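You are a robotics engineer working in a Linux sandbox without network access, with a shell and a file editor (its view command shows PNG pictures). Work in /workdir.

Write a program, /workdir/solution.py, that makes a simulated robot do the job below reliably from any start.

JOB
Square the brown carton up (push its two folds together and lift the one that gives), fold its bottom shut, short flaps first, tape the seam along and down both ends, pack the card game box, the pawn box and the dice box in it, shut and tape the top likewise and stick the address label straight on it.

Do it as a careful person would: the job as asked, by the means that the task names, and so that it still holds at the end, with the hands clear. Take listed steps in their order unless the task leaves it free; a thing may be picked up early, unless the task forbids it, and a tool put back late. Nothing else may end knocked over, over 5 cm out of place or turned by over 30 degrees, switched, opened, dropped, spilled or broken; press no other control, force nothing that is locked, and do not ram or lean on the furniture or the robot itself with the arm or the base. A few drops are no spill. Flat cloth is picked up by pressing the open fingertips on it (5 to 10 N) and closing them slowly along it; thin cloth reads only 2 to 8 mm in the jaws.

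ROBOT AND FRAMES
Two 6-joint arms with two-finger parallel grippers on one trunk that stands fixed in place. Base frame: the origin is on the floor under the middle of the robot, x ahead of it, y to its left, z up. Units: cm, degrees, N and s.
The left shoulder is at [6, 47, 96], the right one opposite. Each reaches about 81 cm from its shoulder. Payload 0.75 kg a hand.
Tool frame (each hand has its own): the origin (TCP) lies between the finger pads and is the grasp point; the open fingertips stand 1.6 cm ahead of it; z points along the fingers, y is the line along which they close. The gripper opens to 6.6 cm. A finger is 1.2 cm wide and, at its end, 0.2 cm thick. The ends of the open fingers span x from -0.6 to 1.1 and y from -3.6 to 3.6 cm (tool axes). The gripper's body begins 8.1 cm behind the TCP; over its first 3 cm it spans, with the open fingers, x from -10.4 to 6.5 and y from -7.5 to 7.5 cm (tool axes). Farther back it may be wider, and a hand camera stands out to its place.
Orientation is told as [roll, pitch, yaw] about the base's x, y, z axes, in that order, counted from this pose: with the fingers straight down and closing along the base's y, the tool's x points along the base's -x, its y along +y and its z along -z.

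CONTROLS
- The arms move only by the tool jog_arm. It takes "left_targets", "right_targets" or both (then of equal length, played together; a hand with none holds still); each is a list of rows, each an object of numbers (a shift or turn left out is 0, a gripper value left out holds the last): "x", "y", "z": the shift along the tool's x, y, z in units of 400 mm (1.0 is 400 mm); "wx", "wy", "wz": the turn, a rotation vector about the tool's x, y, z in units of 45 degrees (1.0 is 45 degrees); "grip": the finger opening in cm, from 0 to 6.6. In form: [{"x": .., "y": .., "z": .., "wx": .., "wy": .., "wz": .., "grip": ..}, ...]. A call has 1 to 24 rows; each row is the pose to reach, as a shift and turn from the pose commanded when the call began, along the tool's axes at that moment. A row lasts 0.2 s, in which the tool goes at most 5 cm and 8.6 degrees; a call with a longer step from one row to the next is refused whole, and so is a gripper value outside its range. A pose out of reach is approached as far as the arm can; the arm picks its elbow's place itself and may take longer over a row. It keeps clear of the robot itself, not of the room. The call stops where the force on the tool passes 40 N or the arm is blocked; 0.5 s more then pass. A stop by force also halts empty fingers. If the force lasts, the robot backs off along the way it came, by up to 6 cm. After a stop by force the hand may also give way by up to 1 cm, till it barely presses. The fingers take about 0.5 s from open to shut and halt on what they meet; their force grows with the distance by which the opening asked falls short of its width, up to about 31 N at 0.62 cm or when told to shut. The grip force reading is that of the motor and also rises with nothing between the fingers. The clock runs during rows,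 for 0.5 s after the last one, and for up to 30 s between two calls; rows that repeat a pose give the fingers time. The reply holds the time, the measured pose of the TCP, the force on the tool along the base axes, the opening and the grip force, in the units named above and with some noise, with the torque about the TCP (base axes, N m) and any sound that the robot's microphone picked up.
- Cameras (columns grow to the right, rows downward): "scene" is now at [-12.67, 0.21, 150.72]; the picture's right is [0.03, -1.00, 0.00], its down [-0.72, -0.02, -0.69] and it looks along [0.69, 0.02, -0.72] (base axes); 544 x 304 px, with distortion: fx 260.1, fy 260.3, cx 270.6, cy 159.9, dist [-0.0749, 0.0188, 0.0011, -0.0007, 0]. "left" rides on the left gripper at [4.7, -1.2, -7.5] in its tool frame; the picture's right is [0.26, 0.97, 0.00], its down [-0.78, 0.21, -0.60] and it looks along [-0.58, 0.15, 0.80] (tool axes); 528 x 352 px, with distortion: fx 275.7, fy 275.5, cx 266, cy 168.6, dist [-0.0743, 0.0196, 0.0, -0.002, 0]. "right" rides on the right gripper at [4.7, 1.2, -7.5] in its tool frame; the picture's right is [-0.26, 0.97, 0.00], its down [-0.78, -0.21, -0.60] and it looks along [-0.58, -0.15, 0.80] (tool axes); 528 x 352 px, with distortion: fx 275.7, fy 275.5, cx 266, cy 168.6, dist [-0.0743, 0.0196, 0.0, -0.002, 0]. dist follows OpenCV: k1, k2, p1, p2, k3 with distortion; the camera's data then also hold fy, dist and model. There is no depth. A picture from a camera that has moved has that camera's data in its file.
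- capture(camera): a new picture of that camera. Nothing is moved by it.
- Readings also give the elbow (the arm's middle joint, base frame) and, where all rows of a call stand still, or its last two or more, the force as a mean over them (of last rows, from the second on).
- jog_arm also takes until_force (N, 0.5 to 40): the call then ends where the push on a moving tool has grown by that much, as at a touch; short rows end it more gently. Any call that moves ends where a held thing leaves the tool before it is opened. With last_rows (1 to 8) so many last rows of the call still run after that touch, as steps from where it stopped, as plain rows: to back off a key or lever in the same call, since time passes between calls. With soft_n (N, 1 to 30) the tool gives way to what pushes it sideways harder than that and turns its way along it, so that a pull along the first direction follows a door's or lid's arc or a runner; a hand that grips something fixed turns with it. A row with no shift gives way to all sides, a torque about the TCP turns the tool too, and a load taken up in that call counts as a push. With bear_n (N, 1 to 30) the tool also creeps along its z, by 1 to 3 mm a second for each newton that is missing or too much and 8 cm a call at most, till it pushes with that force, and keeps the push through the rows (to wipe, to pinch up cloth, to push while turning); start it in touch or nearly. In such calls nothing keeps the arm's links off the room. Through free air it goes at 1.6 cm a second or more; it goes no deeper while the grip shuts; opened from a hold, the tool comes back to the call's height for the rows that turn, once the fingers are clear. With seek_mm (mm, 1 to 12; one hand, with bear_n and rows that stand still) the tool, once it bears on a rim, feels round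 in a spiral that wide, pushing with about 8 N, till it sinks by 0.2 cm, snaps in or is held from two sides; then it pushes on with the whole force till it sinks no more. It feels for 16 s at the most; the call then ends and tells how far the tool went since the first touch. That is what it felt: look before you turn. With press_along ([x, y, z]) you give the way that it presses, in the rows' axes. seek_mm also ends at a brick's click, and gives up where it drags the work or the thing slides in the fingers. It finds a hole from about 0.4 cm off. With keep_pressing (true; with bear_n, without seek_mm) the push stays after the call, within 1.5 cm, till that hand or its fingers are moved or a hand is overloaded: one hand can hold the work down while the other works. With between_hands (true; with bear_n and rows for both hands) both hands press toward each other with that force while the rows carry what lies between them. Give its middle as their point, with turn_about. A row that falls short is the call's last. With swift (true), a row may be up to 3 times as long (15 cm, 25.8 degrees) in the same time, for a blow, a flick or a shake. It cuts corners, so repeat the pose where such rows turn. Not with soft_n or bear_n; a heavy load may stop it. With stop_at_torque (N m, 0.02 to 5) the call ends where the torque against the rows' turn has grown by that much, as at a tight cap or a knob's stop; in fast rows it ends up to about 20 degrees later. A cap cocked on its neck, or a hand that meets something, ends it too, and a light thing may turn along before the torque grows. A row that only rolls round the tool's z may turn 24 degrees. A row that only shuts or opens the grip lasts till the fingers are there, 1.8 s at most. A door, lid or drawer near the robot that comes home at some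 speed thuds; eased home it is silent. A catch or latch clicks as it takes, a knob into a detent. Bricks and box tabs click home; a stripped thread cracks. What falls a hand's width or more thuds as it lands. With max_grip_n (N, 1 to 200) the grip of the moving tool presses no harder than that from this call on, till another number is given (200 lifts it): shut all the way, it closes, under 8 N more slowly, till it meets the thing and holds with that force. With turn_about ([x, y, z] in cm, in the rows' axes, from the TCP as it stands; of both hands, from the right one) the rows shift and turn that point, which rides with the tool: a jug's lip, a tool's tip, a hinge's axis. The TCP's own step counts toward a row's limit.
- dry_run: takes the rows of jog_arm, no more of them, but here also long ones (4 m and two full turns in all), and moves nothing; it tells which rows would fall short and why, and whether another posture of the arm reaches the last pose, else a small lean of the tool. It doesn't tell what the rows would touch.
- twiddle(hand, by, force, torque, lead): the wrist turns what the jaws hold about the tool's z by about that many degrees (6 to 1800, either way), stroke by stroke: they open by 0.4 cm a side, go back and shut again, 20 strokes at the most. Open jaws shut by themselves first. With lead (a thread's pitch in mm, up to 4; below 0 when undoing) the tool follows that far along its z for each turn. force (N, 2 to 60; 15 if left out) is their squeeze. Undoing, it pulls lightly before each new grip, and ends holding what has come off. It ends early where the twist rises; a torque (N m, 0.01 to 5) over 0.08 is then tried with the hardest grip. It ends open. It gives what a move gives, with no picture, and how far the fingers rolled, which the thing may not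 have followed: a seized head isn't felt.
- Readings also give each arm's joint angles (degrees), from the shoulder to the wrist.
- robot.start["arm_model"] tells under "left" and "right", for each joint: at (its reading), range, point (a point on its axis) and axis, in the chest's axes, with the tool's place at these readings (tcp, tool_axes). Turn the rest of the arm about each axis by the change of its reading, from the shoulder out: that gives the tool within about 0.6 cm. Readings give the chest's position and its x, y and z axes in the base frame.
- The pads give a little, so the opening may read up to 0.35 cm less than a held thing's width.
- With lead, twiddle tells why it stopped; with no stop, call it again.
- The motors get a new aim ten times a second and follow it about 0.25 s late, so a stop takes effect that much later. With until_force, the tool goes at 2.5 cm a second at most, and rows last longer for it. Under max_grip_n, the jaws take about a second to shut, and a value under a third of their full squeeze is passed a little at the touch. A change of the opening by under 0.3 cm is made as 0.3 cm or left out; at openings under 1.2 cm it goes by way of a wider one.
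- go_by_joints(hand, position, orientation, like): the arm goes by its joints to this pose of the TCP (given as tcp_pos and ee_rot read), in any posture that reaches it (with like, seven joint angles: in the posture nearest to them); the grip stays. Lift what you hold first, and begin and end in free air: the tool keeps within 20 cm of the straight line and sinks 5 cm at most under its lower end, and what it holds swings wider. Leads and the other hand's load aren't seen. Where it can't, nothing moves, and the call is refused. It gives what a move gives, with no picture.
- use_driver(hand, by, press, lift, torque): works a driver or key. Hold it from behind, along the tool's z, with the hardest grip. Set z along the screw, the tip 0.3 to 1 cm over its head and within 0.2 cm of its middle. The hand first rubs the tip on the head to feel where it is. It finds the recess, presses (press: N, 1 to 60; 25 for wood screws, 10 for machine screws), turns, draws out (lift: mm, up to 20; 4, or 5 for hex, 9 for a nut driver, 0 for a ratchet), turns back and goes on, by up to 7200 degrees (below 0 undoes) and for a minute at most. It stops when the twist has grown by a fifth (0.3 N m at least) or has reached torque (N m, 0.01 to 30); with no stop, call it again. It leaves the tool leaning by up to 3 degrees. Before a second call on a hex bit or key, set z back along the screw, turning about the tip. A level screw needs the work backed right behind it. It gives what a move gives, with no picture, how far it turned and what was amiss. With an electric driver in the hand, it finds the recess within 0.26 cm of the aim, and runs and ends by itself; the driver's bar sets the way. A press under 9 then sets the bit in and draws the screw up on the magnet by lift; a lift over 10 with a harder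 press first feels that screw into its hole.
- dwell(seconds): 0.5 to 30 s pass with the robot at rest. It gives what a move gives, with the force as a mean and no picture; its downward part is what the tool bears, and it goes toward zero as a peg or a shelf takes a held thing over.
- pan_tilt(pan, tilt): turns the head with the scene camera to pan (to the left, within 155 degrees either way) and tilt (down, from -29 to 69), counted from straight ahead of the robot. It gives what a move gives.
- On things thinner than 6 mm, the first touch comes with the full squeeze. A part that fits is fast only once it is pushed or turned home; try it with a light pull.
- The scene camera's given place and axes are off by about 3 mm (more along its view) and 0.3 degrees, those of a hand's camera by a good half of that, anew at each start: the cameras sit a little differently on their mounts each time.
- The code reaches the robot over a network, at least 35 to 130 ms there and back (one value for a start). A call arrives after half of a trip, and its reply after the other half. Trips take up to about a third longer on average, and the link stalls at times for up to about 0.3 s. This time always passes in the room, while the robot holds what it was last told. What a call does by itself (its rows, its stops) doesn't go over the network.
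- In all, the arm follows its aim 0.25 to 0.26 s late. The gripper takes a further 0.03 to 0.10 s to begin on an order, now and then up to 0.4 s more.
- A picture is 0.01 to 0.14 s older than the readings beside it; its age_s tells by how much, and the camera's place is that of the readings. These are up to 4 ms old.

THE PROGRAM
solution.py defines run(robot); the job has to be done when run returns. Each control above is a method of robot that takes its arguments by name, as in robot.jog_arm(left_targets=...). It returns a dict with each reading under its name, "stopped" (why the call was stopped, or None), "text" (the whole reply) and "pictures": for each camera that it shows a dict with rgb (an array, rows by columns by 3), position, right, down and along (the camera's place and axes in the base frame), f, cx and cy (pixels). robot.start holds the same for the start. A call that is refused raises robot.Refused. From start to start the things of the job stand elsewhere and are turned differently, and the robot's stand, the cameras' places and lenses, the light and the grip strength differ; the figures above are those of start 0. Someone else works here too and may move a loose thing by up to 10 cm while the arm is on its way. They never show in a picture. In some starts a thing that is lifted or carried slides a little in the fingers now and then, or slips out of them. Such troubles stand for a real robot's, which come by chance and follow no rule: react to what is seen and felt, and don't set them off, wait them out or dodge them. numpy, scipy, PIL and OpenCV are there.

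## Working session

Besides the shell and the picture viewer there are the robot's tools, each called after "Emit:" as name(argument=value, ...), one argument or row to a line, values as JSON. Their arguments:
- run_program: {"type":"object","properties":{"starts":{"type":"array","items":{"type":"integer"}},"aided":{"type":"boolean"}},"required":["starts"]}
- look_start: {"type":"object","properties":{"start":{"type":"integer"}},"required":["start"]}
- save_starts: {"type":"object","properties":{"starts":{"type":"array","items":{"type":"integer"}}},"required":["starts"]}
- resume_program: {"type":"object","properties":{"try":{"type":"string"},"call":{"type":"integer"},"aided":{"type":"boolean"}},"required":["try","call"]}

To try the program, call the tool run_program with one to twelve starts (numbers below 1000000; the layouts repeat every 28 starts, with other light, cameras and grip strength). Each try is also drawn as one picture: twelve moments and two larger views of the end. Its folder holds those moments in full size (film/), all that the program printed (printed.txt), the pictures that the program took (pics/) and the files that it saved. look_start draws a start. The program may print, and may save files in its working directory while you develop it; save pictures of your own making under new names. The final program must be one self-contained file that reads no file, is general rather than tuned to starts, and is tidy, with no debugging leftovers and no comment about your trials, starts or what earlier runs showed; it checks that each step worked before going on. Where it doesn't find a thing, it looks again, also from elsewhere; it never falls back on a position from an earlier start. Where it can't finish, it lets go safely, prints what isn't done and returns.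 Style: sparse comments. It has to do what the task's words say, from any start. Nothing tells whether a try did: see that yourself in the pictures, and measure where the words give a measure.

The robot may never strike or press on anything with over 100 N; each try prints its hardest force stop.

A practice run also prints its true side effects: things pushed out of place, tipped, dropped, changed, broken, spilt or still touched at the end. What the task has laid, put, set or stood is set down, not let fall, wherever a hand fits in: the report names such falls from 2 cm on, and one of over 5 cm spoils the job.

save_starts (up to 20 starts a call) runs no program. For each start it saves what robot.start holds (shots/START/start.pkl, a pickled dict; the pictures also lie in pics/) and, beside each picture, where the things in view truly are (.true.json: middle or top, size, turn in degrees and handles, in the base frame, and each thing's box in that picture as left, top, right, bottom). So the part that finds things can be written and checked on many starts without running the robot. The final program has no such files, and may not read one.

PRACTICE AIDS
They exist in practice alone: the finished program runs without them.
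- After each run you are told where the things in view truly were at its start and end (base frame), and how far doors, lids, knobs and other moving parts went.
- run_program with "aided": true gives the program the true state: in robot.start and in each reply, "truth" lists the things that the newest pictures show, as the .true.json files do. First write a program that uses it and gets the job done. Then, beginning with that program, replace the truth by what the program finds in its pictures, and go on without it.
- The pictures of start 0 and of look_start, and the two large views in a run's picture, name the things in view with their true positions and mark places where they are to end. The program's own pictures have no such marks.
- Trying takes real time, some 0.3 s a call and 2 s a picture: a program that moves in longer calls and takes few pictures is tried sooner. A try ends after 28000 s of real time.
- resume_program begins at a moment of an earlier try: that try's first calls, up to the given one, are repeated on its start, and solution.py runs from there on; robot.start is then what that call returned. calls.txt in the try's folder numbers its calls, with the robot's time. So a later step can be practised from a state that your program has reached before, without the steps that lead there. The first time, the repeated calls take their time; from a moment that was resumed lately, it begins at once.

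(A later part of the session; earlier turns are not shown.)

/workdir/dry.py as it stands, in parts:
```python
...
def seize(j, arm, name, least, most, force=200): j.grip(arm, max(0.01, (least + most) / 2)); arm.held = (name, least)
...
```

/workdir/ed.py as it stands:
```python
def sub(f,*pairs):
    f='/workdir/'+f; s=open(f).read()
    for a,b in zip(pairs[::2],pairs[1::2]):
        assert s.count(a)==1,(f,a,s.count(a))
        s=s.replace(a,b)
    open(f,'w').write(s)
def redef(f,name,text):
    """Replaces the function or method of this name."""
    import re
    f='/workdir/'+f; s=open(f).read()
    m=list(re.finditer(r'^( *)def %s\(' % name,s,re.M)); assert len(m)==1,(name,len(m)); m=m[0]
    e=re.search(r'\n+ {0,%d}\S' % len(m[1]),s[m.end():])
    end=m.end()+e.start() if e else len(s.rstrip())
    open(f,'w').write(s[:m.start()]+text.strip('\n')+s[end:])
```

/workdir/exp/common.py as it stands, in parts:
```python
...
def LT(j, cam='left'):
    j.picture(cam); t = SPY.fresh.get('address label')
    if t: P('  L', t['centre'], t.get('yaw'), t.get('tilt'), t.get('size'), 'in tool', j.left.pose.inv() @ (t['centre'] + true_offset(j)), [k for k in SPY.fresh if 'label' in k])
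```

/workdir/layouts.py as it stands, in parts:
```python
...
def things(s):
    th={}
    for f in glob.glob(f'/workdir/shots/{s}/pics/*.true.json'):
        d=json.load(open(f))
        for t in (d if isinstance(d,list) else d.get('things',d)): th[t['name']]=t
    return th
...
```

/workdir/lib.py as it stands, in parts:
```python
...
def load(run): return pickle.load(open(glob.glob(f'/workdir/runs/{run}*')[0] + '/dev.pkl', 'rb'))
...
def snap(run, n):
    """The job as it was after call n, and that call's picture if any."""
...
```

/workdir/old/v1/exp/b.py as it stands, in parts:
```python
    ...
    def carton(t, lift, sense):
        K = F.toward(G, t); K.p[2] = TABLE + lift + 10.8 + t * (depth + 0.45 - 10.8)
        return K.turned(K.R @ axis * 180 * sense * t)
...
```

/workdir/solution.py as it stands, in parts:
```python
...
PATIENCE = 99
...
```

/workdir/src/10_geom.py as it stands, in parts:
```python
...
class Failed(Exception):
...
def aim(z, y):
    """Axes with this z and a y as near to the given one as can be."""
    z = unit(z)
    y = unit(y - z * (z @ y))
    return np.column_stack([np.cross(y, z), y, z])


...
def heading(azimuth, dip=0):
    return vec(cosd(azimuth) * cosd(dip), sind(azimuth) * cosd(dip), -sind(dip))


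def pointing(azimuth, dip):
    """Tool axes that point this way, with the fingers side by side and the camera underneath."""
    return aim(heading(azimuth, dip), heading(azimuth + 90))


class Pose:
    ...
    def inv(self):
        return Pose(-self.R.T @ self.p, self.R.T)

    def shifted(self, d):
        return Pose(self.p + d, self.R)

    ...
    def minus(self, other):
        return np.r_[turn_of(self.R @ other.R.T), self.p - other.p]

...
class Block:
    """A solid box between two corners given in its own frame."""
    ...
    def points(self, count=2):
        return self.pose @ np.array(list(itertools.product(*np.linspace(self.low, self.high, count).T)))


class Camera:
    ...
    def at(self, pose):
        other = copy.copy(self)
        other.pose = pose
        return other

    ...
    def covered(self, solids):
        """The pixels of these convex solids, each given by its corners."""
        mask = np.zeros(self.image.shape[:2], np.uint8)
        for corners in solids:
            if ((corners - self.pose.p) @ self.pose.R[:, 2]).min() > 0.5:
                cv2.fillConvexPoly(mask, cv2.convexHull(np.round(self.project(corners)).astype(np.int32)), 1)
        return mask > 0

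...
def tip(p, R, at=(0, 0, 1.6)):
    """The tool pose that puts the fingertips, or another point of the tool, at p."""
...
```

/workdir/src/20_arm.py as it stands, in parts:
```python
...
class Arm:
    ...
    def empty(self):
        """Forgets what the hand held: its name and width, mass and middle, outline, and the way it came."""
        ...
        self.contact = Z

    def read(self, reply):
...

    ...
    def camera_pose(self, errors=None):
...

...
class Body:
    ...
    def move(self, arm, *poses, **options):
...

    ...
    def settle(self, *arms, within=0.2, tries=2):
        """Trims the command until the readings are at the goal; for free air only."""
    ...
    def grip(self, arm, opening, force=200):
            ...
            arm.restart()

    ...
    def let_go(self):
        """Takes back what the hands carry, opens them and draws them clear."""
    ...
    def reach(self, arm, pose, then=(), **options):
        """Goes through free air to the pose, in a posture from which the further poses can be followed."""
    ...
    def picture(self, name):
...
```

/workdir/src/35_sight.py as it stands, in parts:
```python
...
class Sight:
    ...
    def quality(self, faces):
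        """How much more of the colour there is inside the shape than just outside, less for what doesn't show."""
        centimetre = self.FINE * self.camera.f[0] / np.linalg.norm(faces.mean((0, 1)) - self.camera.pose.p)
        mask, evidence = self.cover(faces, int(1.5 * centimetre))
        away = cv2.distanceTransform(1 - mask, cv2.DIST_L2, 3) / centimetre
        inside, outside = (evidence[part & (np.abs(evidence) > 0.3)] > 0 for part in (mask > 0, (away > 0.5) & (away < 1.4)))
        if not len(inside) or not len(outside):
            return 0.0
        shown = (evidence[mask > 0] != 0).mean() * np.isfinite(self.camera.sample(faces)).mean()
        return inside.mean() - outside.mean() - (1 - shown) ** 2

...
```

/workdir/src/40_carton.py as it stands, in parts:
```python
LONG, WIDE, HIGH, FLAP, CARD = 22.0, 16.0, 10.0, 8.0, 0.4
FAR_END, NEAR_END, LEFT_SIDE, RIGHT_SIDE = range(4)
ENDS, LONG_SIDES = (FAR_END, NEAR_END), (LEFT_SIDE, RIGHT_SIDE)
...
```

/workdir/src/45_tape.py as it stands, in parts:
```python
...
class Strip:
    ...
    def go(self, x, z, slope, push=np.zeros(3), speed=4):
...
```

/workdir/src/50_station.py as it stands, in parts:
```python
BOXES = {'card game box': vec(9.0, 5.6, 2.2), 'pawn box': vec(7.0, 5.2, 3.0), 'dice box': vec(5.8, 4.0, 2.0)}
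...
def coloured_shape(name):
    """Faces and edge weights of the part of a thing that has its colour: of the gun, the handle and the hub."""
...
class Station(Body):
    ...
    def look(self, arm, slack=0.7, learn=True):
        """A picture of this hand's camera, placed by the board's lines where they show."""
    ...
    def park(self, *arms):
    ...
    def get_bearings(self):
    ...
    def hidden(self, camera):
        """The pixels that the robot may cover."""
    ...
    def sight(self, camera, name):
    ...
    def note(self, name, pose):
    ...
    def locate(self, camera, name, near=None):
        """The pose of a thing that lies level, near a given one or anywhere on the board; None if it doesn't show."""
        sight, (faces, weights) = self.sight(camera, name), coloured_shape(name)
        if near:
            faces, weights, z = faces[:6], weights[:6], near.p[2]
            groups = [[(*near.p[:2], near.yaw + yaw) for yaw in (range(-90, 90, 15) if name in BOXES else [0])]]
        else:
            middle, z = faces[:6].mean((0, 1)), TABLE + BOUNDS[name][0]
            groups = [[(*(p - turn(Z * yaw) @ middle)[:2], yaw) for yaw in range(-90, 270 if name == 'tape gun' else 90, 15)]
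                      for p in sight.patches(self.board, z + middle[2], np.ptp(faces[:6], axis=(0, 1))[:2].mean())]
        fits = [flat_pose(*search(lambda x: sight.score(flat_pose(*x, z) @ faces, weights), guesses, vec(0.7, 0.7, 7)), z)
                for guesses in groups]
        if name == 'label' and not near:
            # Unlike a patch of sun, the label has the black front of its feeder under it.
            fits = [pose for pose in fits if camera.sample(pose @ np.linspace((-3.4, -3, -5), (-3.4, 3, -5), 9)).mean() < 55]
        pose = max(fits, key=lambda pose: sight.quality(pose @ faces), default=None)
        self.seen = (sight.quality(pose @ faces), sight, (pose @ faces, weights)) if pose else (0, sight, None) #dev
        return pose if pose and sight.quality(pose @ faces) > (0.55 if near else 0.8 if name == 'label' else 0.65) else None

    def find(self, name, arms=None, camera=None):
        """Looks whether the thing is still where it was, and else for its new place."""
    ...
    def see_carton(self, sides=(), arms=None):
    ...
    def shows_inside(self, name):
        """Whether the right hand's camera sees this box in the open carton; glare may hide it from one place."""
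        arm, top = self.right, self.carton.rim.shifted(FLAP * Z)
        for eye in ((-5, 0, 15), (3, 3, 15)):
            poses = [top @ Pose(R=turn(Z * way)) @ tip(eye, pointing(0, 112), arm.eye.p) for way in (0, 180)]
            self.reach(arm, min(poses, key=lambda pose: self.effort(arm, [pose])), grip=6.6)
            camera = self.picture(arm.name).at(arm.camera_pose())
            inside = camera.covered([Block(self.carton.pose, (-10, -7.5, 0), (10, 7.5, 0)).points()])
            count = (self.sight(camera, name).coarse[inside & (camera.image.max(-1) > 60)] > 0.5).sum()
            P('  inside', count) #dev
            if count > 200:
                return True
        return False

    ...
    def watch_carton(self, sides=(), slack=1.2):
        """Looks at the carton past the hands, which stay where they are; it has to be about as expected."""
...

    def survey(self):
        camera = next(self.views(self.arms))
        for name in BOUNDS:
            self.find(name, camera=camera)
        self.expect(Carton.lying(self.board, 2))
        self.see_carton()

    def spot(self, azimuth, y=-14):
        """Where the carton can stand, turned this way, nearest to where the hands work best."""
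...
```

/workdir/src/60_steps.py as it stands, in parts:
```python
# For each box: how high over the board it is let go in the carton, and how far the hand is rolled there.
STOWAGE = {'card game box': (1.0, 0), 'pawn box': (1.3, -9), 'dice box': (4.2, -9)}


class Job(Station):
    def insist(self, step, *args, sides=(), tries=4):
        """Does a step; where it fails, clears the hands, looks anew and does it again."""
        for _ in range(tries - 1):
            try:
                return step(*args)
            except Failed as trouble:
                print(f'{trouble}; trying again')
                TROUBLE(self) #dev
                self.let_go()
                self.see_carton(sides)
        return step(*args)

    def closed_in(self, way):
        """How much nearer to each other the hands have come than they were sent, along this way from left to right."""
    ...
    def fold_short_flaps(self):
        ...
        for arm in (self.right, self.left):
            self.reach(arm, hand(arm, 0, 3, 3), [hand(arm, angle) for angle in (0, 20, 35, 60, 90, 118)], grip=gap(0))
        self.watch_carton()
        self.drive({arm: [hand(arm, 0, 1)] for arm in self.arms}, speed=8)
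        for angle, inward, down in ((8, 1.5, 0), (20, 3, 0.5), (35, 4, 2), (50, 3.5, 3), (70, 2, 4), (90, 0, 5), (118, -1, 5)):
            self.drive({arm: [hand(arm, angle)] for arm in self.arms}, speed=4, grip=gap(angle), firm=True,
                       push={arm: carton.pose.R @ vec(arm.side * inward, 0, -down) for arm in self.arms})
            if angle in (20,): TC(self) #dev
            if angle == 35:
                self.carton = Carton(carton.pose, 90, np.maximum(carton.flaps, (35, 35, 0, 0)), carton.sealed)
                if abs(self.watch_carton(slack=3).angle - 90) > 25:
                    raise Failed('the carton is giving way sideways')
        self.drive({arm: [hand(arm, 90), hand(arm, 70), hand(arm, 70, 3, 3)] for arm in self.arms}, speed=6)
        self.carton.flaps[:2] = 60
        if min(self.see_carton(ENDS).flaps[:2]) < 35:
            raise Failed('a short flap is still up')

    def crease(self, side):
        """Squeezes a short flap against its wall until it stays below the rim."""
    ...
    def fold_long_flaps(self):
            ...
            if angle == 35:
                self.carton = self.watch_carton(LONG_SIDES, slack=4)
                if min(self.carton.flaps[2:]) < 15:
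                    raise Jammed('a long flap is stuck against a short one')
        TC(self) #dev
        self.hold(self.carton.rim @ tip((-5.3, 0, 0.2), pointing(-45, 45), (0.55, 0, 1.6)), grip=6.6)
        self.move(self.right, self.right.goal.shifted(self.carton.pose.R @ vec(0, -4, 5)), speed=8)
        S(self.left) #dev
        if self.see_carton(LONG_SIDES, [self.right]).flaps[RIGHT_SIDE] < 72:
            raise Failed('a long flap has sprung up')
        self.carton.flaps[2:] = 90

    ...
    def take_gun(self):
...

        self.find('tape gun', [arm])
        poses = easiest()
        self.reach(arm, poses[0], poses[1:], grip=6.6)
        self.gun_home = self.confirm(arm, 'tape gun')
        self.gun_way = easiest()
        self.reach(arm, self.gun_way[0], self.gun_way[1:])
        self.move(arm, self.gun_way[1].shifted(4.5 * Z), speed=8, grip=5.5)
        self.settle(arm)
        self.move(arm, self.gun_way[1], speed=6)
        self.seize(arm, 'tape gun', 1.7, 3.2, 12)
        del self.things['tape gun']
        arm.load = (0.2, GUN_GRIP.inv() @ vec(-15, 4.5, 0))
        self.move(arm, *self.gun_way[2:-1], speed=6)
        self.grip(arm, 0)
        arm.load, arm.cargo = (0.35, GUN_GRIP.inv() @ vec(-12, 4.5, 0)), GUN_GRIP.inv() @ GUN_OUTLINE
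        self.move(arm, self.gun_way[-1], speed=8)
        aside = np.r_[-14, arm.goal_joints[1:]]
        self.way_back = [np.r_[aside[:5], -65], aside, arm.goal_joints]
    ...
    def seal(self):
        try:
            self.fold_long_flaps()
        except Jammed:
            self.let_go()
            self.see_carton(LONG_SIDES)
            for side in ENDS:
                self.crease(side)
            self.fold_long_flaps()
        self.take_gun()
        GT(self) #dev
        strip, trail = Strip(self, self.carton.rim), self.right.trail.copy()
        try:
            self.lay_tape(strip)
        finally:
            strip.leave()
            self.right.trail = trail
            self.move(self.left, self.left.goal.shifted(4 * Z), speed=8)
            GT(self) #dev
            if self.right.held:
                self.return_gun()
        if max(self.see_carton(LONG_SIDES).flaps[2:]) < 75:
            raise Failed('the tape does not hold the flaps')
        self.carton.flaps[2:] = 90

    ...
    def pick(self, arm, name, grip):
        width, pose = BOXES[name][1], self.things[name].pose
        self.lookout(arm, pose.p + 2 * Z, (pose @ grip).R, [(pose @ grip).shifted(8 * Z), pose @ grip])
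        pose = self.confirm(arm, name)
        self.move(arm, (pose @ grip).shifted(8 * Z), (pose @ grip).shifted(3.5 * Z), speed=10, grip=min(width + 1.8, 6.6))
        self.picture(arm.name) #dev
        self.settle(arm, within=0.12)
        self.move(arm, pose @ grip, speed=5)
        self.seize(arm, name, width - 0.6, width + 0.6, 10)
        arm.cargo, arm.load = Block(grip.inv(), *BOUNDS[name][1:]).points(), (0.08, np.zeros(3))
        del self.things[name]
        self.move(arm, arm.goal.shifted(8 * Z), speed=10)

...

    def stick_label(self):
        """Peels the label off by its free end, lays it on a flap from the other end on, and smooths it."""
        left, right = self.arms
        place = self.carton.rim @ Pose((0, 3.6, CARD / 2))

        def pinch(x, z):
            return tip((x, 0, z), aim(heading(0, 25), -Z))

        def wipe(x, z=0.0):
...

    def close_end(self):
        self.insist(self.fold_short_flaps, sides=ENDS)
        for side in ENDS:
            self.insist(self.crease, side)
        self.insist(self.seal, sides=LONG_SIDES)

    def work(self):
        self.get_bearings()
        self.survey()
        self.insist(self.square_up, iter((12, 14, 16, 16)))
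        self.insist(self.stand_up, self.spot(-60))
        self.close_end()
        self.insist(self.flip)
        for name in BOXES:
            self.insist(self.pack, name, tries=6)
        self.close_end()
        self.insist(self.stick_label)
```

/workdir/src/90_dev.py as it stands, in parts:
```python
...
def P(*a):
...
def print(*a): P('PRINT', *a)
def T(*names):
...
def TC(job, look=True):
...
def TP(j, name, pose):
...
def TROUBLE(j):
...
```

View /workdir/tmp/m.png

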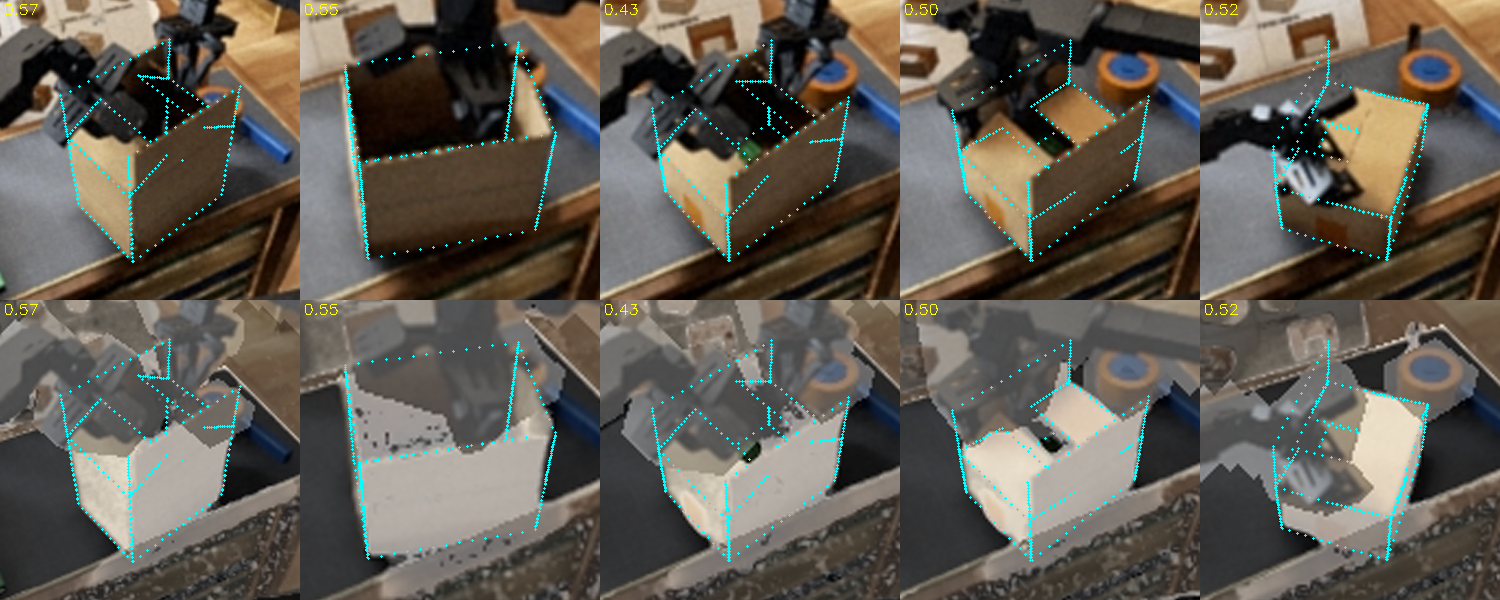

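```bash
cd /workdir && ./pic 3 0.8 067_start2:261 067_start2:263 067_start2:384 067_start13:259 067_start13:347 067_start2:545
```

```text
(no output)
```

View /workdir/tmp/m.png

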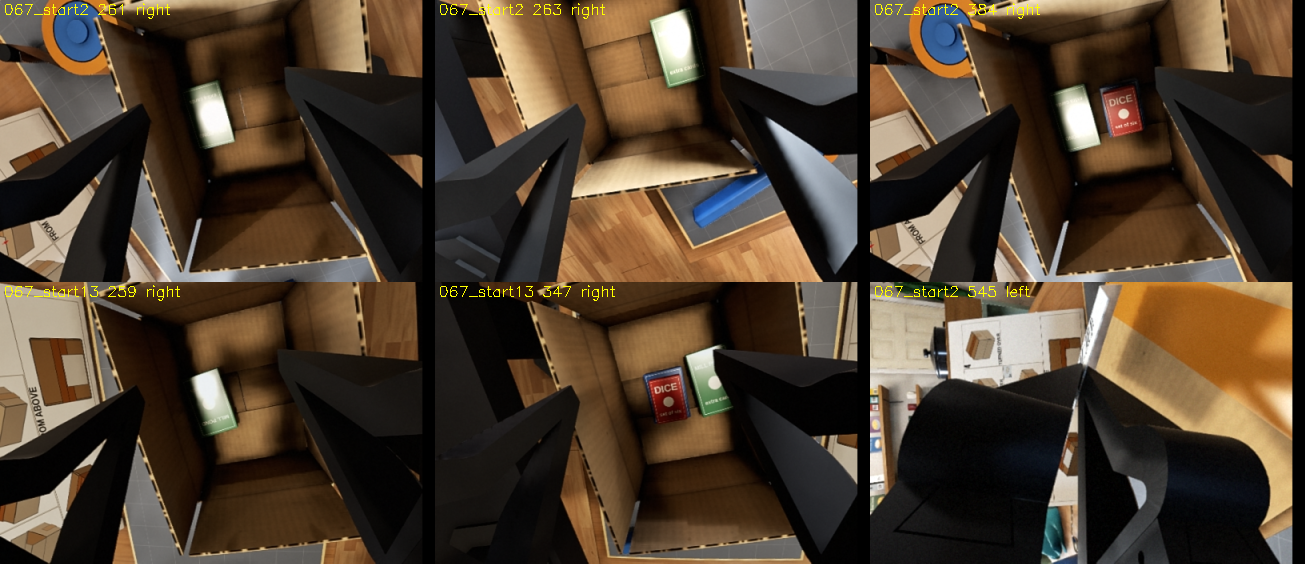

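```bash
cd /workdir && cat > tmp/t.py <<'E'
from lib import *
for run in ('067_start2', '067_start13'):
    d = load(run)
    for e in d['log']:
        if e['call'] == 'capture' and e['fn'][-2] == 'shows_inside':
            j, camera = snap(run, e['n'])
            inside = camera.covered([Block(j.carton.pose, (-10, -7.5, 0), (10, 7.5, 0)).points()]) & (camera.image.max(-1) > 45) & ~j.hidden(camera)
            print(run, e['n'], [[int((j.sight(camera, name).coarse[inside] > t).sum()) for t in (0.5, -0.5, -0.9)] for name in BOXES], [n[0] for n in BOXES if n not in j.things])
E
python3 tmp/t.py
```

```text
067_start2 261 [[8, 241, 816], [0, 0, 0], [0, 0, 0]] ['c']
067_start2 263 [[189, 994, 2207], [0, 0, 0], [0, 0, 0]] ['c']
067_start2 313 [[7, 240, 1122], [0, 0, 0], [0, 0, 0]] ['c', 'p']
067_start2 315 [[209, 1034, 2472], [0, 0, 0], [0, 0, 0]] ['c', 'p']
067_start2 342 [[0, 177, 1031], [1556, 2153, 2348], [0, 1, 28]] ['c', 'p']
067_start2 384 [[1, 299, 1329], [0, 46, 89], [1887, 2106, 2210]] ['c', 'p', 'd']
067_start13 259 [[167, 732, 1682], [0, 0, 0], [0, 0, 0]] ['c']
067_start13 261 [[1083, 1780, 3034], [0, 0, 0], [0, 0, 0]] ['c']
067_start13 305 [[187, 726, 1539], [1437, 1840, 1972], [0, 0, 7]] ['c', 'p']
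067_start13 347 [[889, 1379, 2126], [349, 528, 564], [1894, 2057, 2143]] ['c', 'p', 'd']
```

```bash
cd /workdir && python3 - <<'E'
from ed import *
sub('src/35_sight.py', "(np.abs(evidence) > 0.3)] > 0", "(np.abs(evidence) > 0.52)] > 0")
sub('src/50_station.py',
"(0.55 if near else 0.8", "(0.45 if near else 0.8",
"""            count = (self.sight(camera, name).coarse[inside & (camera.image.max(-1) > 60)] > 0.5).sum()
""", """            inside &= (camera.image.max(-1) > 45) & ~self.hidden(camera)
            count = (self.sight(camera, name).coarse[inside] > -0.9).sum()
""", "if count > 200:", "if count > 300:")
redef('src/50_station.py', 'confirm', '''
    def confirm(self, arm, name, close=False):
        """The exact pose of a thing that this hand's camera has to see about where it was."""
        was, middle = self.things[name].pose, coloured_shape(name)[0][:6].mean((0, 1))
        pose = self.locate(self.picture(arm.name).at(arm.camera_pose()) if close else self.look(arm), name, was)
        TP(self, name, pose) #dev
        if pose:
            self.note(name, pose)
        slack = 0.8 if close else 2
        if not pose or np.linalg.norm(pose @ middle - was @ middle) > slack or abs(pose.minus(was)[2]) > 10 * slack:
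            raise Failed(f'the {name} has moved')
        return pose
''')
sub('src/60_steps.py',
"""        self.picture(arm.name) #dev
        self.settle(arm, within=0.12)
""", """        self.settle(arm, within=0.12)
        self.confirm(arm, name, close=True)
""",
"""        self.settle(arm)
        self.move(arm, self.gun_way[1], speed=6)""", """        self.settle(arm)
        self.picture(arm.name) #dev
        self.move(arm, self.gun_way[1], speed=6)""",
"""            if angle == 35:
                self.carton = self.watch_carton(LONG_SIDES, slack=4)
                if min(self.carton.flaps[2:]) < 15:""", """            if angle == 35 and max(rest.values()) < 35:
                self.carton = self.watch_carton(LONG_SIDES, slack=4)
                if min(self.carton.flaps[2:]) < 15:""",
"self.see_carton(LONG_SIDES, [self.right]).flaps[RIGHT_SIDE] < 72", "self.see_carton([RIGHT_SIDE], [self.right]).flaps[RIGHT_SIDE] < 72",
"""            self.let_go()
            self.see_carton(LONG_SIDES)
            for side in ENDS:
                self.crease(side)
""", """            self.let_go()
            if max(self.see_carton(LONG_SIDES).flaps[2:]) < 20:
                for side in ENDS:
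                    self.crease(side)
""",
"if max(self.see_carton(LONG_SIDES).flaps[2:]) < 75:", "if self.see_carton([list(LONG_SIDES)]).flaps[RIGHT_SIDE] < 75:",
"""STOWAGE = {'card game box': (1.0, 0), 'pawn box': (1.3, -9), 'dice box': (4.2, -9)}
""", """STOWAGE = {'card game box': (1.0, 0), 'pawn box': (1.3, -9), 'dice box': (4.2, -9)}
LABEL_PLACE = Pose((0, 3.6, CARD / 2))


def pinch(x, z):
    \"\"\"The hand that holds the label's free end, in the frame of the label as it lies flat.\"\"\"
    return tip((x, 0, z), aim(heading(0, 25), -Z))


PEEL = [pinch(-4.4, 1.1), pinch(-4.2, 2), pinch(-3.4, 4.2), pinch(-2.2, 6.6), pinch(-2.2, 12)]
""")
redef('src/60_steps.py', 'insist', '''
    def insist(self, step, sides=(), tries=4):
        """Does a step; where it fails, clears the hands, looks anew and does it again."""
        for attempt in range(tries):
            try:
                if attempt:
                    self.let_go()
                    self.see_carton(sides)
                return step()
            except Failed as trouble:
                if attempt == tries - 1:
                    raise
                print(f'{trouble}; trying again')
                TROUBLE(self) #dev
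''')
redef('src/60_steps.py', 'stick_label', '''
    def peel_label(self):
        arm = self.left
        self.find('label')
        label = self.things['label'].pose
        self.reach(arm, label @ pinch(-13, 8) @ Pose(5 * X), [label @ pinch(-4.4, 0)], grip=6.6)
        label = self.confirm(arm, 'label')
        self.move(arm, label @ pinch(-7.5, 0.2), speed=6, grip=3)
        self.settle(arm, within=0.12)
        self.move(arm, label @ pinch(-4.4, 0.2), speed=4)
        self.seize(arm, 'label', -1, 0.6)
        self.move(arm, *(label @ pose for pose in PEEL), speed=3)
        LT(self) #dev
        if self.locate(self.picture('scene'), 'label', label):
            raise Failed('the label is still on its feeder')
        P('feeder', self.seen[0]) #dev
        del self.things['label']
        arm.cargo = np.array([(x, 2.5, 11.5) for x in (-3.8, 3.8)])

    def dab(self, x, opening):
        """Presses on the label with both fingertips; wiping would drag the carton along."""
        arm, touch = self.right, self.carton.rim @ LABEL_PLACE @ tip((x, 0, 0), pointing(0, 90))
        self.move(arm, arm.goal.shifted(0.8 * Z), touch.shifted(0.8 * Z), speed=6, grip=opening)
        self.move(arm, touch, speed=3, push={arm: -6 * Z})

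    def lay_label(self):
        """Lays the label on a flap from its far end on; the right hand holds it there while the left lets go."""
        left, right = self.arms
        place = self.see_carton(arms=[right]).rim @ LABEL_PLACE
        self.reach(left, place @ PEEL[-1], [place @ PEEL[0]])
        self.move(left, place @ pinch(-2.2, 8.5), speed=6)
        self.settle(left, within=0.12)
        self.watch_carton(slack=1.6)
        LT(self) #dev
        self.move(left, *(place @ pose for pose in PEEL[-2::-1]), speed=4)
        left.empty()
        above, *ends = (place @ tip((x, 0, z), pointing(0, 90)) for x, z in ((3.5, 6), (5, 0), (-5, 0)))
        self.reach(right, above, ends, grip=4)
        self.dab(3.5, 4)
        self.grip(left, 1.5)
        self.move(left, place @ pinch(-8, 1.5), speed=3)
        self.move(left, place @ pinch(-15, 6), speed=8)
        self.park(left)
        self.move(right, above, speed=8)

    def label_on_carton(self):
        """The label's pose on the carton's top, if it is there."""
        rim = self.see_carton().rim
        label = self.locate(self.picture('scene'), 'label', rim @ LABEL_PLACE)
        TP(self, 'label', label) #dev
        return label and rim.inv() @ label

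    def stick_label(self):
        if 'label' in self.things or not self.label_on_carton():
            self.peel_label()
            self.lay_label()
        above, *ends = (self.carton.rim @ LABEL_PLACE @ tip((x, 0, z), pointing(0, 90)) for x, z in ((3.5, 6), (5, 0), (-5, 0)))
        self.reach(self.right, above, ends)
        for way, opening in ((-1, 2.0), (1, 5.6)):
            for x in np.linspace(-4.8, 4.8, 7):
                self.dab(way * x, opening)
        self.move(self.right, self.right.goal.shifted(6 * Z), speed=8)
        label = self.label_on_carton()
        TC(self, False); T('address') #dev
        if not label:
            raise Failed('the label is not on the carton')
        if abs(label.yaw) > 8:
            print(f'The label sits {abs(label.yaw):.0f} degrees askew.')
''')
s = open('src/60_steps.py').read()
s = s[:s.index('    def close_end(self):')] + '''    def close_end(self):
        self.insist(self.fold_short_flaps, ENDS)
        for side in ENDS:
            self.insist(partial(self.crease, side))
        self.insist(self.seal, LONG_SIDES)

    def set_up(self):
        self.insist(partial(self.square_up, iter((12, 14, 16, 16))))
        self.insist(partial(self.stand_up, self.spot(-60)))

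    def stages(self):
        return {'finding the things': self.survey,
                'squaring the carton up': self.set_up,
                'shutting and taping its bottom': self.close_end,
                'turning it over': partial(self.insist, self.flip),
                **{f'packing the {name}': partial(self.insist, partial(self.pack, name), tries=7) for name in BOXES},
                'shutting and taping its top': self.close_end,
                'sticking the label on': partial(self.insist, self.stick_label)}


def run(robot):
    job = Job(robot)
    stages = job.stages()
    for name in list(stages):
        try:
            stages[name]()
        except (Failed, robot.Refused) as trouble:
            print(f'Stopped: {trouble}. Not done: {", ".join(stages)}.')
            with contextlib.suppress(Failed, robot.Refused):
                job.let_go()
                job.park(*job.arms)
            return
        del stages[name]
    print('The carton is packed, taped and labelled.')
'''
open('src/60_steps.py', 'w').write(s)
sub('src/50_station.py', """    def survey(self):
""", """    def survey(self):
        self.get_bearings()
""")
E
head -20 src/10_geom.py; grep -n "work\|get_bearings\|survey\|confirm\|locate\|def " dry.py | head -60
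```

```text
"""Squares a carton, tapes its bottom, packs it, tapes its top and labels it. Units: cm, degrees."""
import contextlib
import copy
import itertools
import re

import cv2
import numpy as np
from scipy.optimize import least_squares, minimize
from scipy.spatial.distance import cdist
from scipy.spatial.transform import Rotation

X, Y, Z = np.eye(3)
DOWN = np.diag([-1.0, 1.0, -1.0])
TABLE = 75.9


class Failed(Exception):
    pass

3:sys.path.insert(0, '/workdir'); import shape
5:src = open('/workdir/solution.py').read()
11:    def __init__(s): s.start = pickle.load(open(f'/workdir/shots/{N}/start.pkl', 'rb')) if not g['RESUME'] else {}; s.t = 0; s.lo = {}; s.hi = {}; s.near = {}; s.exact = {}
12:    def __getattr__(s, name):
13:        def call(**kw):
47:            if name == 'capture': r['pictures'] = {kw['camera']: pickle.load(open('/workdir/shots/0/start.pkl', 'rb'))['pictures'][kw['camera']]}
50:os.makedirs(f'/workdir/tmp/dry{N}', exist_ok=True); os.chdir(f'/workdir/tmp/dry{N}')
54:    def find_board(c): g['SPY'].truth.update(th); return g['flat_pose'](*b['centre'][:2], b['yaw'] + 90)
55:    g['find_board'] = find_board; g['locate_camera'] = lambda c, b, s: (c.pose, np.eye(6) * 1e-4)
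56:g['Station'].locate = lambda j, c, name, near=None: j.things[name].pose if name in j.things else (lambda p: g['flat_pose'](*p.p[:2], g['wrap'](p.yaw, 180), 75.9 + g['BOUNDS'][name][0]))(g['true_pose'](j, name))
57:g['Station'].locate_carton = lambda j, c, like, sides=(): (0, like if like.angle > 5 else g['true_carton'](j, g['Carton'].lying(j.board, 2), th))
59:def seize(j, arm, name, least, most, force=200): j.grip(arm, max(0.01, (least + most) / 2)); arm.held = (name, least)
63:def short_steps(plans):
```

```bash
cd /workdir && python3 - <<'E'
from ed import *
sub('src/10_geom.py', "import re\n", "import re\nfrom functools import partial\n")
sub('dry.py', "lambda j, c, name, near=None: j.things[name].pose if", "lambda j, c, name, near=None: None if name == 'label' and j.left.held else near if near else j.things[name].pose if")
E
cat > exp/full.py <<'E'
HELP = False; PATIENCE = 8
def experiment(j):
    for name, stage in j.stages().items(): stage()
    P('ALL DONE')
E
cat > final <<'E'
#!/bin/bash
# builds the self-contained solution
cd /workdir; cat src/[1-8]*.py | grep -v '#dev$' > solution.py; python3 -m py_compile solution.py; wc -l solution.py; cp solution.py old/final_$(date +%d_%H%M).py
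E
chmod +x final; grep -n "copy\." src/*.py | head; ./mk exp/full.py && ./dryall 0 1 2 3 | grep -v "^1[0-9][0-9] right"; tail -3 tmp/dry0/log.txt
```

```text
src/10_geom.py:141:        other = copy.copy(self)
== 0 shift 7.68 lean (0, 0) gun (0, 0) gun (0, 0) gun (0, 0) gun (0, 0) 
== 1 shift 6 lean (0, 20) gun (0, 0) gun (0, 0) gun (0, 0) gun (0, 0) 
== 2 shift 17.06 lean (0, 0) gun (0, 6) gun (0, 6) gun (0, 6) gun (0, 6) 
== 3 shift 6 lean (15, 0) gun (0, 0) gun (0, 0) gun (0, 0) gun (0, 0) 
[519]   t(old) address label centre=[60.5, 16.8, 83.4] yaw=-97.0 tilt=0
[519] ALL DONE
[519] real time 25.64
```

Emit:
run_program(
  starts=[1,3,4,5],
  aided=true,
)

```text
start 1: the program ran to its end; ended at 331 s after 187 calls; force stops 0; side effects: swap carton back bottom is still touched; swap carton front bottom is still touched; picture: runs/068_start1/film.png
truly, at the start (base frame, cm): card game box middle [38.9, 5.6, 77.0], turned -77.0 degrees; brown carton inside top [44.1, -12.8, 84.2], turned -104.0 degrees; pawn box middle [52.5, 20.9, 77.4], turned 122.0 degrees; dice box middle [47.3, 14.3, 76.9], turned -101.0 degrees; address label middle [65.8, 10.1, 83.4], turned -104.0 degrees; brown carton left bottom flap middle [40.7, -8.8, 76.7], turned to 0.0 degrees (shut 90.0, open 0.0); brown carton back bottom flap middle [35.7, -27.1, 77.0], turned to 0.0 degrees (shut 90.0, open 0.0); brown carton front bottom flap middle [39.6, -11.6, 76.1], turned to 0.0 degrees (shut 90.0, open 0.0); brown carton left wall middle [49.2, -11.0, 76.7], turned to 2.0 degrees (shut 90.0, open 0.0); brown carton back wall middle [44.5, -29.4, 77.0], turned to 178.0 degrees (shut 90.0, open 0.0); packing board middle [48.4, -22.1, 75.4], turned -104.0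 degrees; label feeder middle [68.4, 9.5, 79.6], turned -104.0 degrees; brown carton back top flap middle [53.4, -31.6, 77.0], turned to 0.0 degrees (shut 90.0, open 0.0); brown carton left top flap middle [57.7, -13.1, 76.7], turned to 0.0 degrees (shut 90.0, open 0.0); brown carton front top flap middle [57.3, -16.1, 76.1], turned to 0.0 degrees (shut 90.0, open 0.0)
truly, at the end (base frame, cm): card game box middle [38.9, 5.6, 77.0], turned -77.0 degrees; brown carton inside top [40.5, -15.7, 93.5], turned 142.0 degrees; pawn box middle [52.5, 20.9, 77.4], turned 122.0 degrees; dice box middle [47.3, 14.3, 76.9], turned -101.0 degrees; address label middle [65.8, 10.1, 83.4], turned -104.0 degrees; brown carton right bottom flap middle [35.2, -11.4, 93.3], turned to 95.7 degrees (shut 90.0, open 0.0); brown carton front bottom flap middle [43.0, -12.5, 94.4], turned to 86.4 degrees (shut 90.0, open 0.0); brown carton back bottom flap middle [38.4, -19.4, 94.3], turned to 87.1 degrees (shut 90.0, open 0.0); brown carton right wall middle [31.9, -9.1, 89.0], turned to 92.3 degrees (shut 90.0, open 0.0); brown carton back wall middle [35.9, -22.6, 89.0], turned to 87.7 degrees (shut 90.0, open 0.0); brown carton right top flap middle [31.9, -9.1, 80.3], turned to 0.0 degrees (shut 90.0, open 0.0); brown carton front top flap middle [45.5, -9.2, 79.9], turned to -1.0 degrees (shut 90.0, open 0.0); brown carton back top flap middle [36.1, -22.4, 79.9], turned to 3.4 degrees (shut 90.0, open 0.0); brown carton left top flap middle [49.5, -22.8, 80.3], turned to -0.0 degrees (shut 90.0, open 0.0); packing board middle [48.4, -22.1, 75.4], turned -104.0 degrees; blue tape gun middle [40.3, -52.7, 78.8], turned -5.0 degrees
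truly, parts that move: brown carton left bottom flap turns from 90 (shut) to 0 (open) degrees: 0 at the start, 0 to 158.1 on the way, 95.8 at the end; brown carton back bottom flap turns from 90 (shut) to 0 (open) degrees: 0 at the start, -2.3 to 90.5 on the way, 87.1 at the end; brown carton front bottom flap turns from 90 (shut) to 0 (open) degrees: 0 at the start, -0.2 to 90.5 on the way, 86.4 at the end; brown carton left wall turns from 90 (shut) to 0 (open) degrees: 2 at the start, 2 to 135 on the way, 92.2 at the end; brown carton back wall turns from 90 (shut) to 0 (open) degrees: 178 at the start, 45 to 178 on the way, 87.7 at the end; brown carton back top flap turns from 90 (shut) to 0 (open) degrees: 0 at the start, -1.4 to 3.4 on the way, 3.4 at the end; brown carton left top flap turns from 90 (shut) to 0 (open) degrees: 0 at the start, 0 to 0 on the way, -0 at the end; brown carton front top flap turns from 90 (shut) to 0 (open) degrees: 0 at the start, -1 to 3.1 on the way, -1 at the end

start 3: the program ran to its end; ended at 923 s after 545 calls; force stops 0; side effects: none; picture: runs/068_start3/film.png
truly, at the start (base frame, cm): brown carton middle [45.7, -15.3, 76.1], turned -76.0 degrees; card game box middle [31.8, 3.7, 77.0], turned -12.0 degrees; brown carton inside top [41.4, -16.4, 84.2], turned -76.0 degrees; pawn box middle [50.6, 2.4, 77.4], turned -6.0 degrees; dice box middle [36.0, 21.2, 76.9], turned 96.0 degrees; address label middle [56.5, 15.9, 83.4], turned -85.0 degrees; brown carton back bottom flap middle [40.8, -33.0, 77.0], turned to 0.0 degrees (shut 90.0, open 0.0); brown carton back wall middle [49.6, -30.8, 77.0], turned to 178.0 degrees (shut 90.0, open 0.0); brown carton front bottom flap middle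 [36.9, -17.5, 76.1], turned to 0.0 degrees (shut 90.0, open 0.0); brown carton left bottom flap middle [36.5, -14.5, 76.7], turned to 0.0 degrees (shut 90.0, open 0.0); packing board middle [50.4, -20.2, 75.4], turned -85.0 degrees; brown carton left wall middle [45.0, -12.3, 76.7], turned to 2.0 degrees (shut 90.0, open 0.0); brown carton back top flap middle [58.5, -28.5, 77.0], turned to 0.0 degrees (shut 90.0, open 0.0); brown carton front top flap middle [54.6, -13.0, 76.1], turned to 0.0 degrees (shut 90.0, open 0.0); brown carton left top flap middle [53.4, -10.2, 76.7], turned to 0.0 degrees (shut 90.0, open 0.0); label feeder middle [59.0, 16.1, 79.6], turned -85.0 degrees
truly, at the end (base frame, cm): brown carton middle [39.2, -19.5, 81.1], turned 148.0 degrees; address label middle [45.6, -9.6, 86.4], turned -122.0 degrees; blue tape gun middle [53.9, -51.8, 78.8], turned 14.0 degrees
truly, parts that move: brown carton back bottom flap turns from 90 (shut) to 0 (open) degrees: 0 at the start, -2.3 to 90.4 on the way, 90.1 at the end; brown carton back wall turns from 90 (shut) to 0 (open) degrees: 178 at the start, 45 to 178 on the way, 88.1 at the end; brown carton front bottom flap turns from 90 (shut) to 0 (open) degrees: 0 at the start, 0 to 90.4 on the way, 90.1 at the end; brown carton left bottom flap turns from 90 (shut) to 0 (open) degrees: 0 at the start, 0 to 157.1 on the way, 89.8 at the end; brown carton left wall turns from 90 (shut) to 0 (open) degrees: 2 at the start, 2 to 135 on the way, 91.9 at the end; brown carton back top flap turns from 90 (shut) to 0 (open) degrees: 0 at the start, -1.6 to 90.4 on the way, 90.4 at the end; brown carton front top flap turns from 90 (shut) to 0 (open) degrees: 0 at the start, -4.5 to 90.4 on the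 way, 90.3 at the end; brown carton left top flap turns from 90 (shut) to 0 (open) degrees: 0 at the start, 0 to 155.2 on the way, 94.3 at the end

start 4: the program ran to its end; ended at 974 s after 568 calls; force stops 0; side effects: none; picture: runs/068_start4/film.png
truly, at the start (base frame, cm): brown carton middle [42.6, 0.4, 76.1], turned -86.0 degrees; card game box middle [26.3, 18.7, 77.0], turned 16.0 degrees; brown carton inside top [38.2, 0.1, 84.2], turned -86.0 degrees; pawn box middle [42.5, 17.9, 77.4], turned -83.0 degrees; dice box middle [30.6, 28.6, 76.9], turned 96.0 degrees; address label middle [51.8, 28.5, 83.4], turned -86.0 degrees; brown carton left bottom flap middle [33.7, 2.8, 76.7], turned to 0.0 degrees (shut 90.0, open 0.0); brown carton front bottom flap middle [33.5, -0.2, 76.1], turned to 0.0 degrees (shut 90.0, open 0.0); brown carton left wall middle [42.4, 3.4, 76.7], turned to 2.0 degrees (shut 90.0, open 0.0); brown carton back bottom flap middle [34.5, -16.2, 77.0], turned to 0.0 degrees (shut 90.0, open 0.0); packing board middle [45.1, -7.5, 75.4], turned -86.0 degrees; brown carton back wall middle [43.6, -15.6, 77.0], turned to 178.0 degrees (shut 90.0, open 0.0); brown carton left top flap middle [51.1, 3.9, 76.7], turned to 0.0 degrees (shut 90.0, open 0.0); brown carton front top flap middle [51.7, 1.0, 76.1], turned to 0.0 degrees (shut 90.0, open 0.0); brown carton back top flap middle [52.8, -15.0, 77.0], turned to 0.0 degrees (shut 90.0, open 0.0); label feeder middle [54.4, 28.7, 79.6], turned -86.0 degrees
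truly, at the end (base frame, cm): brown carton middle [38.8, -20.1, 81.1], turned 147.0 degrees; address label middle [45.5, -10.6, 86.4], turned -123.0 degrees; blue tape gun middle [47.7, -38.5, 78.8], turned 17.0 degrees; brown carton front top flap middle [41.0, -16.7, 86.2], turned to 90.3 degrees (shut 90.0, open 0.0)
truly, parts that move: brown carton left bottom flap turns from 90 (shut) to 0 (open) degrees: 0 at the start, 0 to 160.3 on the way, 89.9 at the end; brown carton front bottom flap turns from 90 (shut) to 0 (open) degrees: 0 at the start, 0 to 90.5 on the way, 90.1 at the end; brown carton left wall turns from 90 (shut) to 0 (open) degrees: 2 at the start, 2 to 135 on the way, 91.9 at the end; brown carton back bottom flap turns from 90 (shut) to 0 (open) degrees: 0 at the start, -2.4 to 90.5 on the way, 90.1 at the end; brown carton back wall turns from 90 (shut) to 0 (open) degrees: 178 at the start, 45 to 178 on the way, 88.1 at the end; brown carton left top flap turns from 90 (shut) to 0 (open) degrees: 0 at the start, 0 to 155.2 on the way, 94.3 at the end; brown carton front top flap turns from 90 (shut) to 0 (open) degrees: 0 at the start, -4.7 to 90.4 on the way, 90.3 at the end; brown carton back top flap turns from 90 (shut) to 0 (open) degrees: 0 at the start, -1.6 to 90.4 on the way, 90.4 at the end

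start 5: the program ran to its end; ended at 1127 s after 645 calls; force stops 0; side effects: none; picture: runs/068_start5/film.png
truly, at the start (base frame, cm): card game box middle [31.7, 11.2, 77.0], turned -156.0 degrees; brown carton inside top [44.3, -11.5, 84.2], turned -91.0 degrees; pawn box middle [42.0, 9.6, 77.4], turned 151.0 degrees; dice box middle [29.0, 20.7, 76.9], turned -86.0 degrees; address label middle [52.6, 13.1, 83.4], turned -88.0 degrees; label feeder middle [55.2, 13.2, 79.6], turned -88.0 degrees; brown carton left bottom flap middle [40.0, -8.4, 76.7], turned to 0.0 degrees (shut 90.0, open 0.0); brown carton front bottom flap middle [39.6, -11.4, 76.1], turned to 0.0 degrees (shut 90.0, open 0.0); brown carton left wall middle [48.8, -8.5, 76.7], turned to 2.0 degrees (shut 90.0, open 0.0); brown carton back bottom flap middle [39.4, -27.4, 77.0], turned to 0.0 degrees (shut 90.0, open 0.0); packing board middle [44.8, -22.7, 75.4], turned -88.0 degrees; brown carton left top flap middle [57.5, -8.6, 76.7], turned to 0.0 degrees (shut 90.0, open 0.0); brown carton back wall middle [48.5, -27.5, 77.0], turned to 178.0 degrees (shut 90.0, open 0.0); brown carton front top flap middle [57.9, -11.7, 76.1], turned to 0.0 degrees (shut 90.0, open 0.0)
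truly, at the end (base frame, cm): brown carton middle [39.7, -20.8, 81.1], turned 144.0 degrees; address label middle [46.6, -11.4, 86.4], turned -125.0 degrees; blue tape gun middle [48.3, -60.1, 78.8], turned 51.0 degrees
truly, parts that move: brown carton left bottom flap turns from 90 (shut) to 0 (open) degrees: 0 at the start, 0 to 158.9 on the way, 89.9 at the end; brown carton front bottom flap turns from 90 (shut) to 0 (open) degrees: 0 at the start, 0 to 91 on the way, 90.1 at the end; brown carton left wall turns from 90 (shut) to 0 (open) degrees: 2 at the start, 2 to 135 on the way, 91.7 at the end; brown carton back bottom flap turns from 90 (shut) to 0 (open) degrees: 0 at the start, -2.7 to 90.5 on the way, 90.1 at the end; brown carton left top flap turns from 90 (shut) to 0 (open) degrees: 0 at the start, 0 to 157.2 on the way, 95.5 at the end; brown carton back wall turns from 90 (shut) to 0 (open) degrees: 178 at the start, 45 to 178 on the way, 88.3 at the end; brown carton front top flap turns from 90 (shut) to 0 (open) degrees: 0 at the start, -4.7 to 90.5 on the way, 90.4 at the end; brown carton back top flap turns from 90 (shut) to 0 (open) degrees: 0 at the start, -5.1 to 90.5 on the way, 90.5 at the end
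```

```bash
cd /workdir; sed -i 's/|SOUND heard: snap\$/|SOUND heard: snap$|inside \\d\\d\\d\\d|crease [12]\\S+ [2-5]|relay left|\\] L \\[|feeder -?0/' lq; ./lq 068_start1 068_start5
```

```text
runs/068_start1
[19] shift 6 lean (0, 20)
[53] see [42.4 -13.5 89] yaw -57.7 th 94.3 [0 0 0 0] q0.96 err [-0.1 0] 2.5 th+2 [-1 0 -0 -0]
[56] see [42.1 -13.4 89] yaw -57.3 th 94.5 [0 0 0 0] q0.93 err [-0.4 0] 3.0 th+2 [-1 0 -0 -0]
[62] see [41.9 -13.4 89] yaw -57.6 th 91.7 [35 35 0 0] q0.86 err [-0.5 0] 2.9 th+3 [-2 -4 -0 -0]
[70] see [42 -13.3 89] yaw -57.3 th 91.6 [69 60 0 0] q0.96 err [-0.3 -0] 2.7 th+3 [2 -7 0 0]
[72] see [42 -13.3 89] yaw -57.2 th 91.3 [69 60 0 0] q0.96 err [-0.3 -0] 2.7 th+3 [2 -7 0 0]
[126] PRINT the tape gun slipped out of the fingers; trying again
[126] at seal take_gun move drive play check_holds
[147] PRINT a long flap has sprung up; trying again
[147] at seal fold_long_flaps
[167] PRINT a long flap has sprung up; trying again
[167] at seal fold_long_flaps
[187] Traceback (most recent call last):
@run @experiment @close_end @insist @seal @fold_long_flaps <run_path>.Failed: a long flap has sprung up
[187] real time 710.82

lowest carton quality 0.86
runs/068_start5
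[19] shift 6.25 lean (30, 30)
[116] PRINT a long flap has sprung up; trying again
[116] at seal fold_long_flaps
[149] G roller [-0.2 -0.2 -0.3] turn [1 2 -0] 2.17
[157] far f4.8 sk6 sl0.0 y-0.3 (12.4,-0.2,-4.3)R (12.4,0.3,-4.2) (12.3,0.5,-1.1)R
[172] top f4.8 sk0 sl0.2 y0.0 (8.6,0.6,1.6)R (8.3,0.2,1.6) (6.1,0.3,1.6)R (3.2,0.4,1.5)R (0.3,0.5,1.6)R (-2.1,0.7,1.5)R (-4.6,0.3,1.5)R (-6.8,0.6,1.6)R (-8.9,0.4,1.5)R
[180] near f5.4 sk0 sl-0.9 y0.0 (-12.5,0.2,-1.2)R (-12.4,0.2,-1.5) (-12.4,0.0,-5.1)R
[185] G roller [-0 -1.1 -0.5] turn [-1 3 -3] 2.2
[451] G roller [-0.1 -0.2 0.1] turn [-1 0 -0] 2.17
[458] far f4.8 sk5 sl0.0 y-0.3 (-18.4,0.1,2.5)S (12.6,-0.2,-4.1) (12.7,0.0,-4.2)R (12.6,0.5,-1.5)R
[473] top f4.8 sk0 sl0.1 y0.0 (8.7,0.7,1.5)R (8.5,0.1,1.5) (6.1,-0.0,1.4)R (3.2,0.4,1.4)R (0.2,0.5,1.4)R (-2.2,0.2,1.4)R (-4.7,0.2,1.4)R (-7.4,0.2,1.4)R (-9.0,0.3,1.4)R
[481] SOUND heard: rip, snap, rip
[481] near f5.4 sk0 sl-1.0 y0.0 (-12.5,0.2,-1.1) (-12.3,0.2,-1.5)R (-12.4,0.3,-5.2)R
[486] G roller [0.1 -0.9 -0.4] turn [-1 2 -3] 2.2
[489] PRINT the tape gun slipped out of the fingers; trying again
[489] at seal return_gun move drive play check_holds
[511] see tape gun q0.75 err [-0.2 0.6] 1 
[523] G roller [-0.2 -0.2 -0.1] turn [-2 2 -0] 2.17
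[531] far f4.8 sk5 sl0.0 y-0.3 (-18.2,0.2,2.4)S (12.4,0.2,-4.2) (12.4,0.3,-4.3)R (12.3,0.9,-1.6)R
[547] top f4.8 sk0 sl-0.0 y0.0 (8.6,0.8,1.5)R (8.5,0.8,1.5) (6.1,0.2,1.5)R (3.3,0.4,1.4)R (0.6,0.5,1.5)R (-2.2,0.8,1.4)R (-4.5,0.8,1.4)R (-6.8,0.7,1.5)R (-9.0,0.3,1.4)R
[556] near f5.4 sk0 sl-0.5 y0.0 (-12.9,0.4,-1.4)R (-12.9,0.3,-1.6) (-12.8,0.3,-4.8)R
[561] G roller [-0 -1.1 -0.9] turn [1 3 -3] 2.2
[641] C?
[641] T address label centre=[46.6, -11.4, 86.4] yaw=-125.0 tilt=0
[641] ALL DONE
[641] real time 2493.38

lowest carton quality 0.79
```

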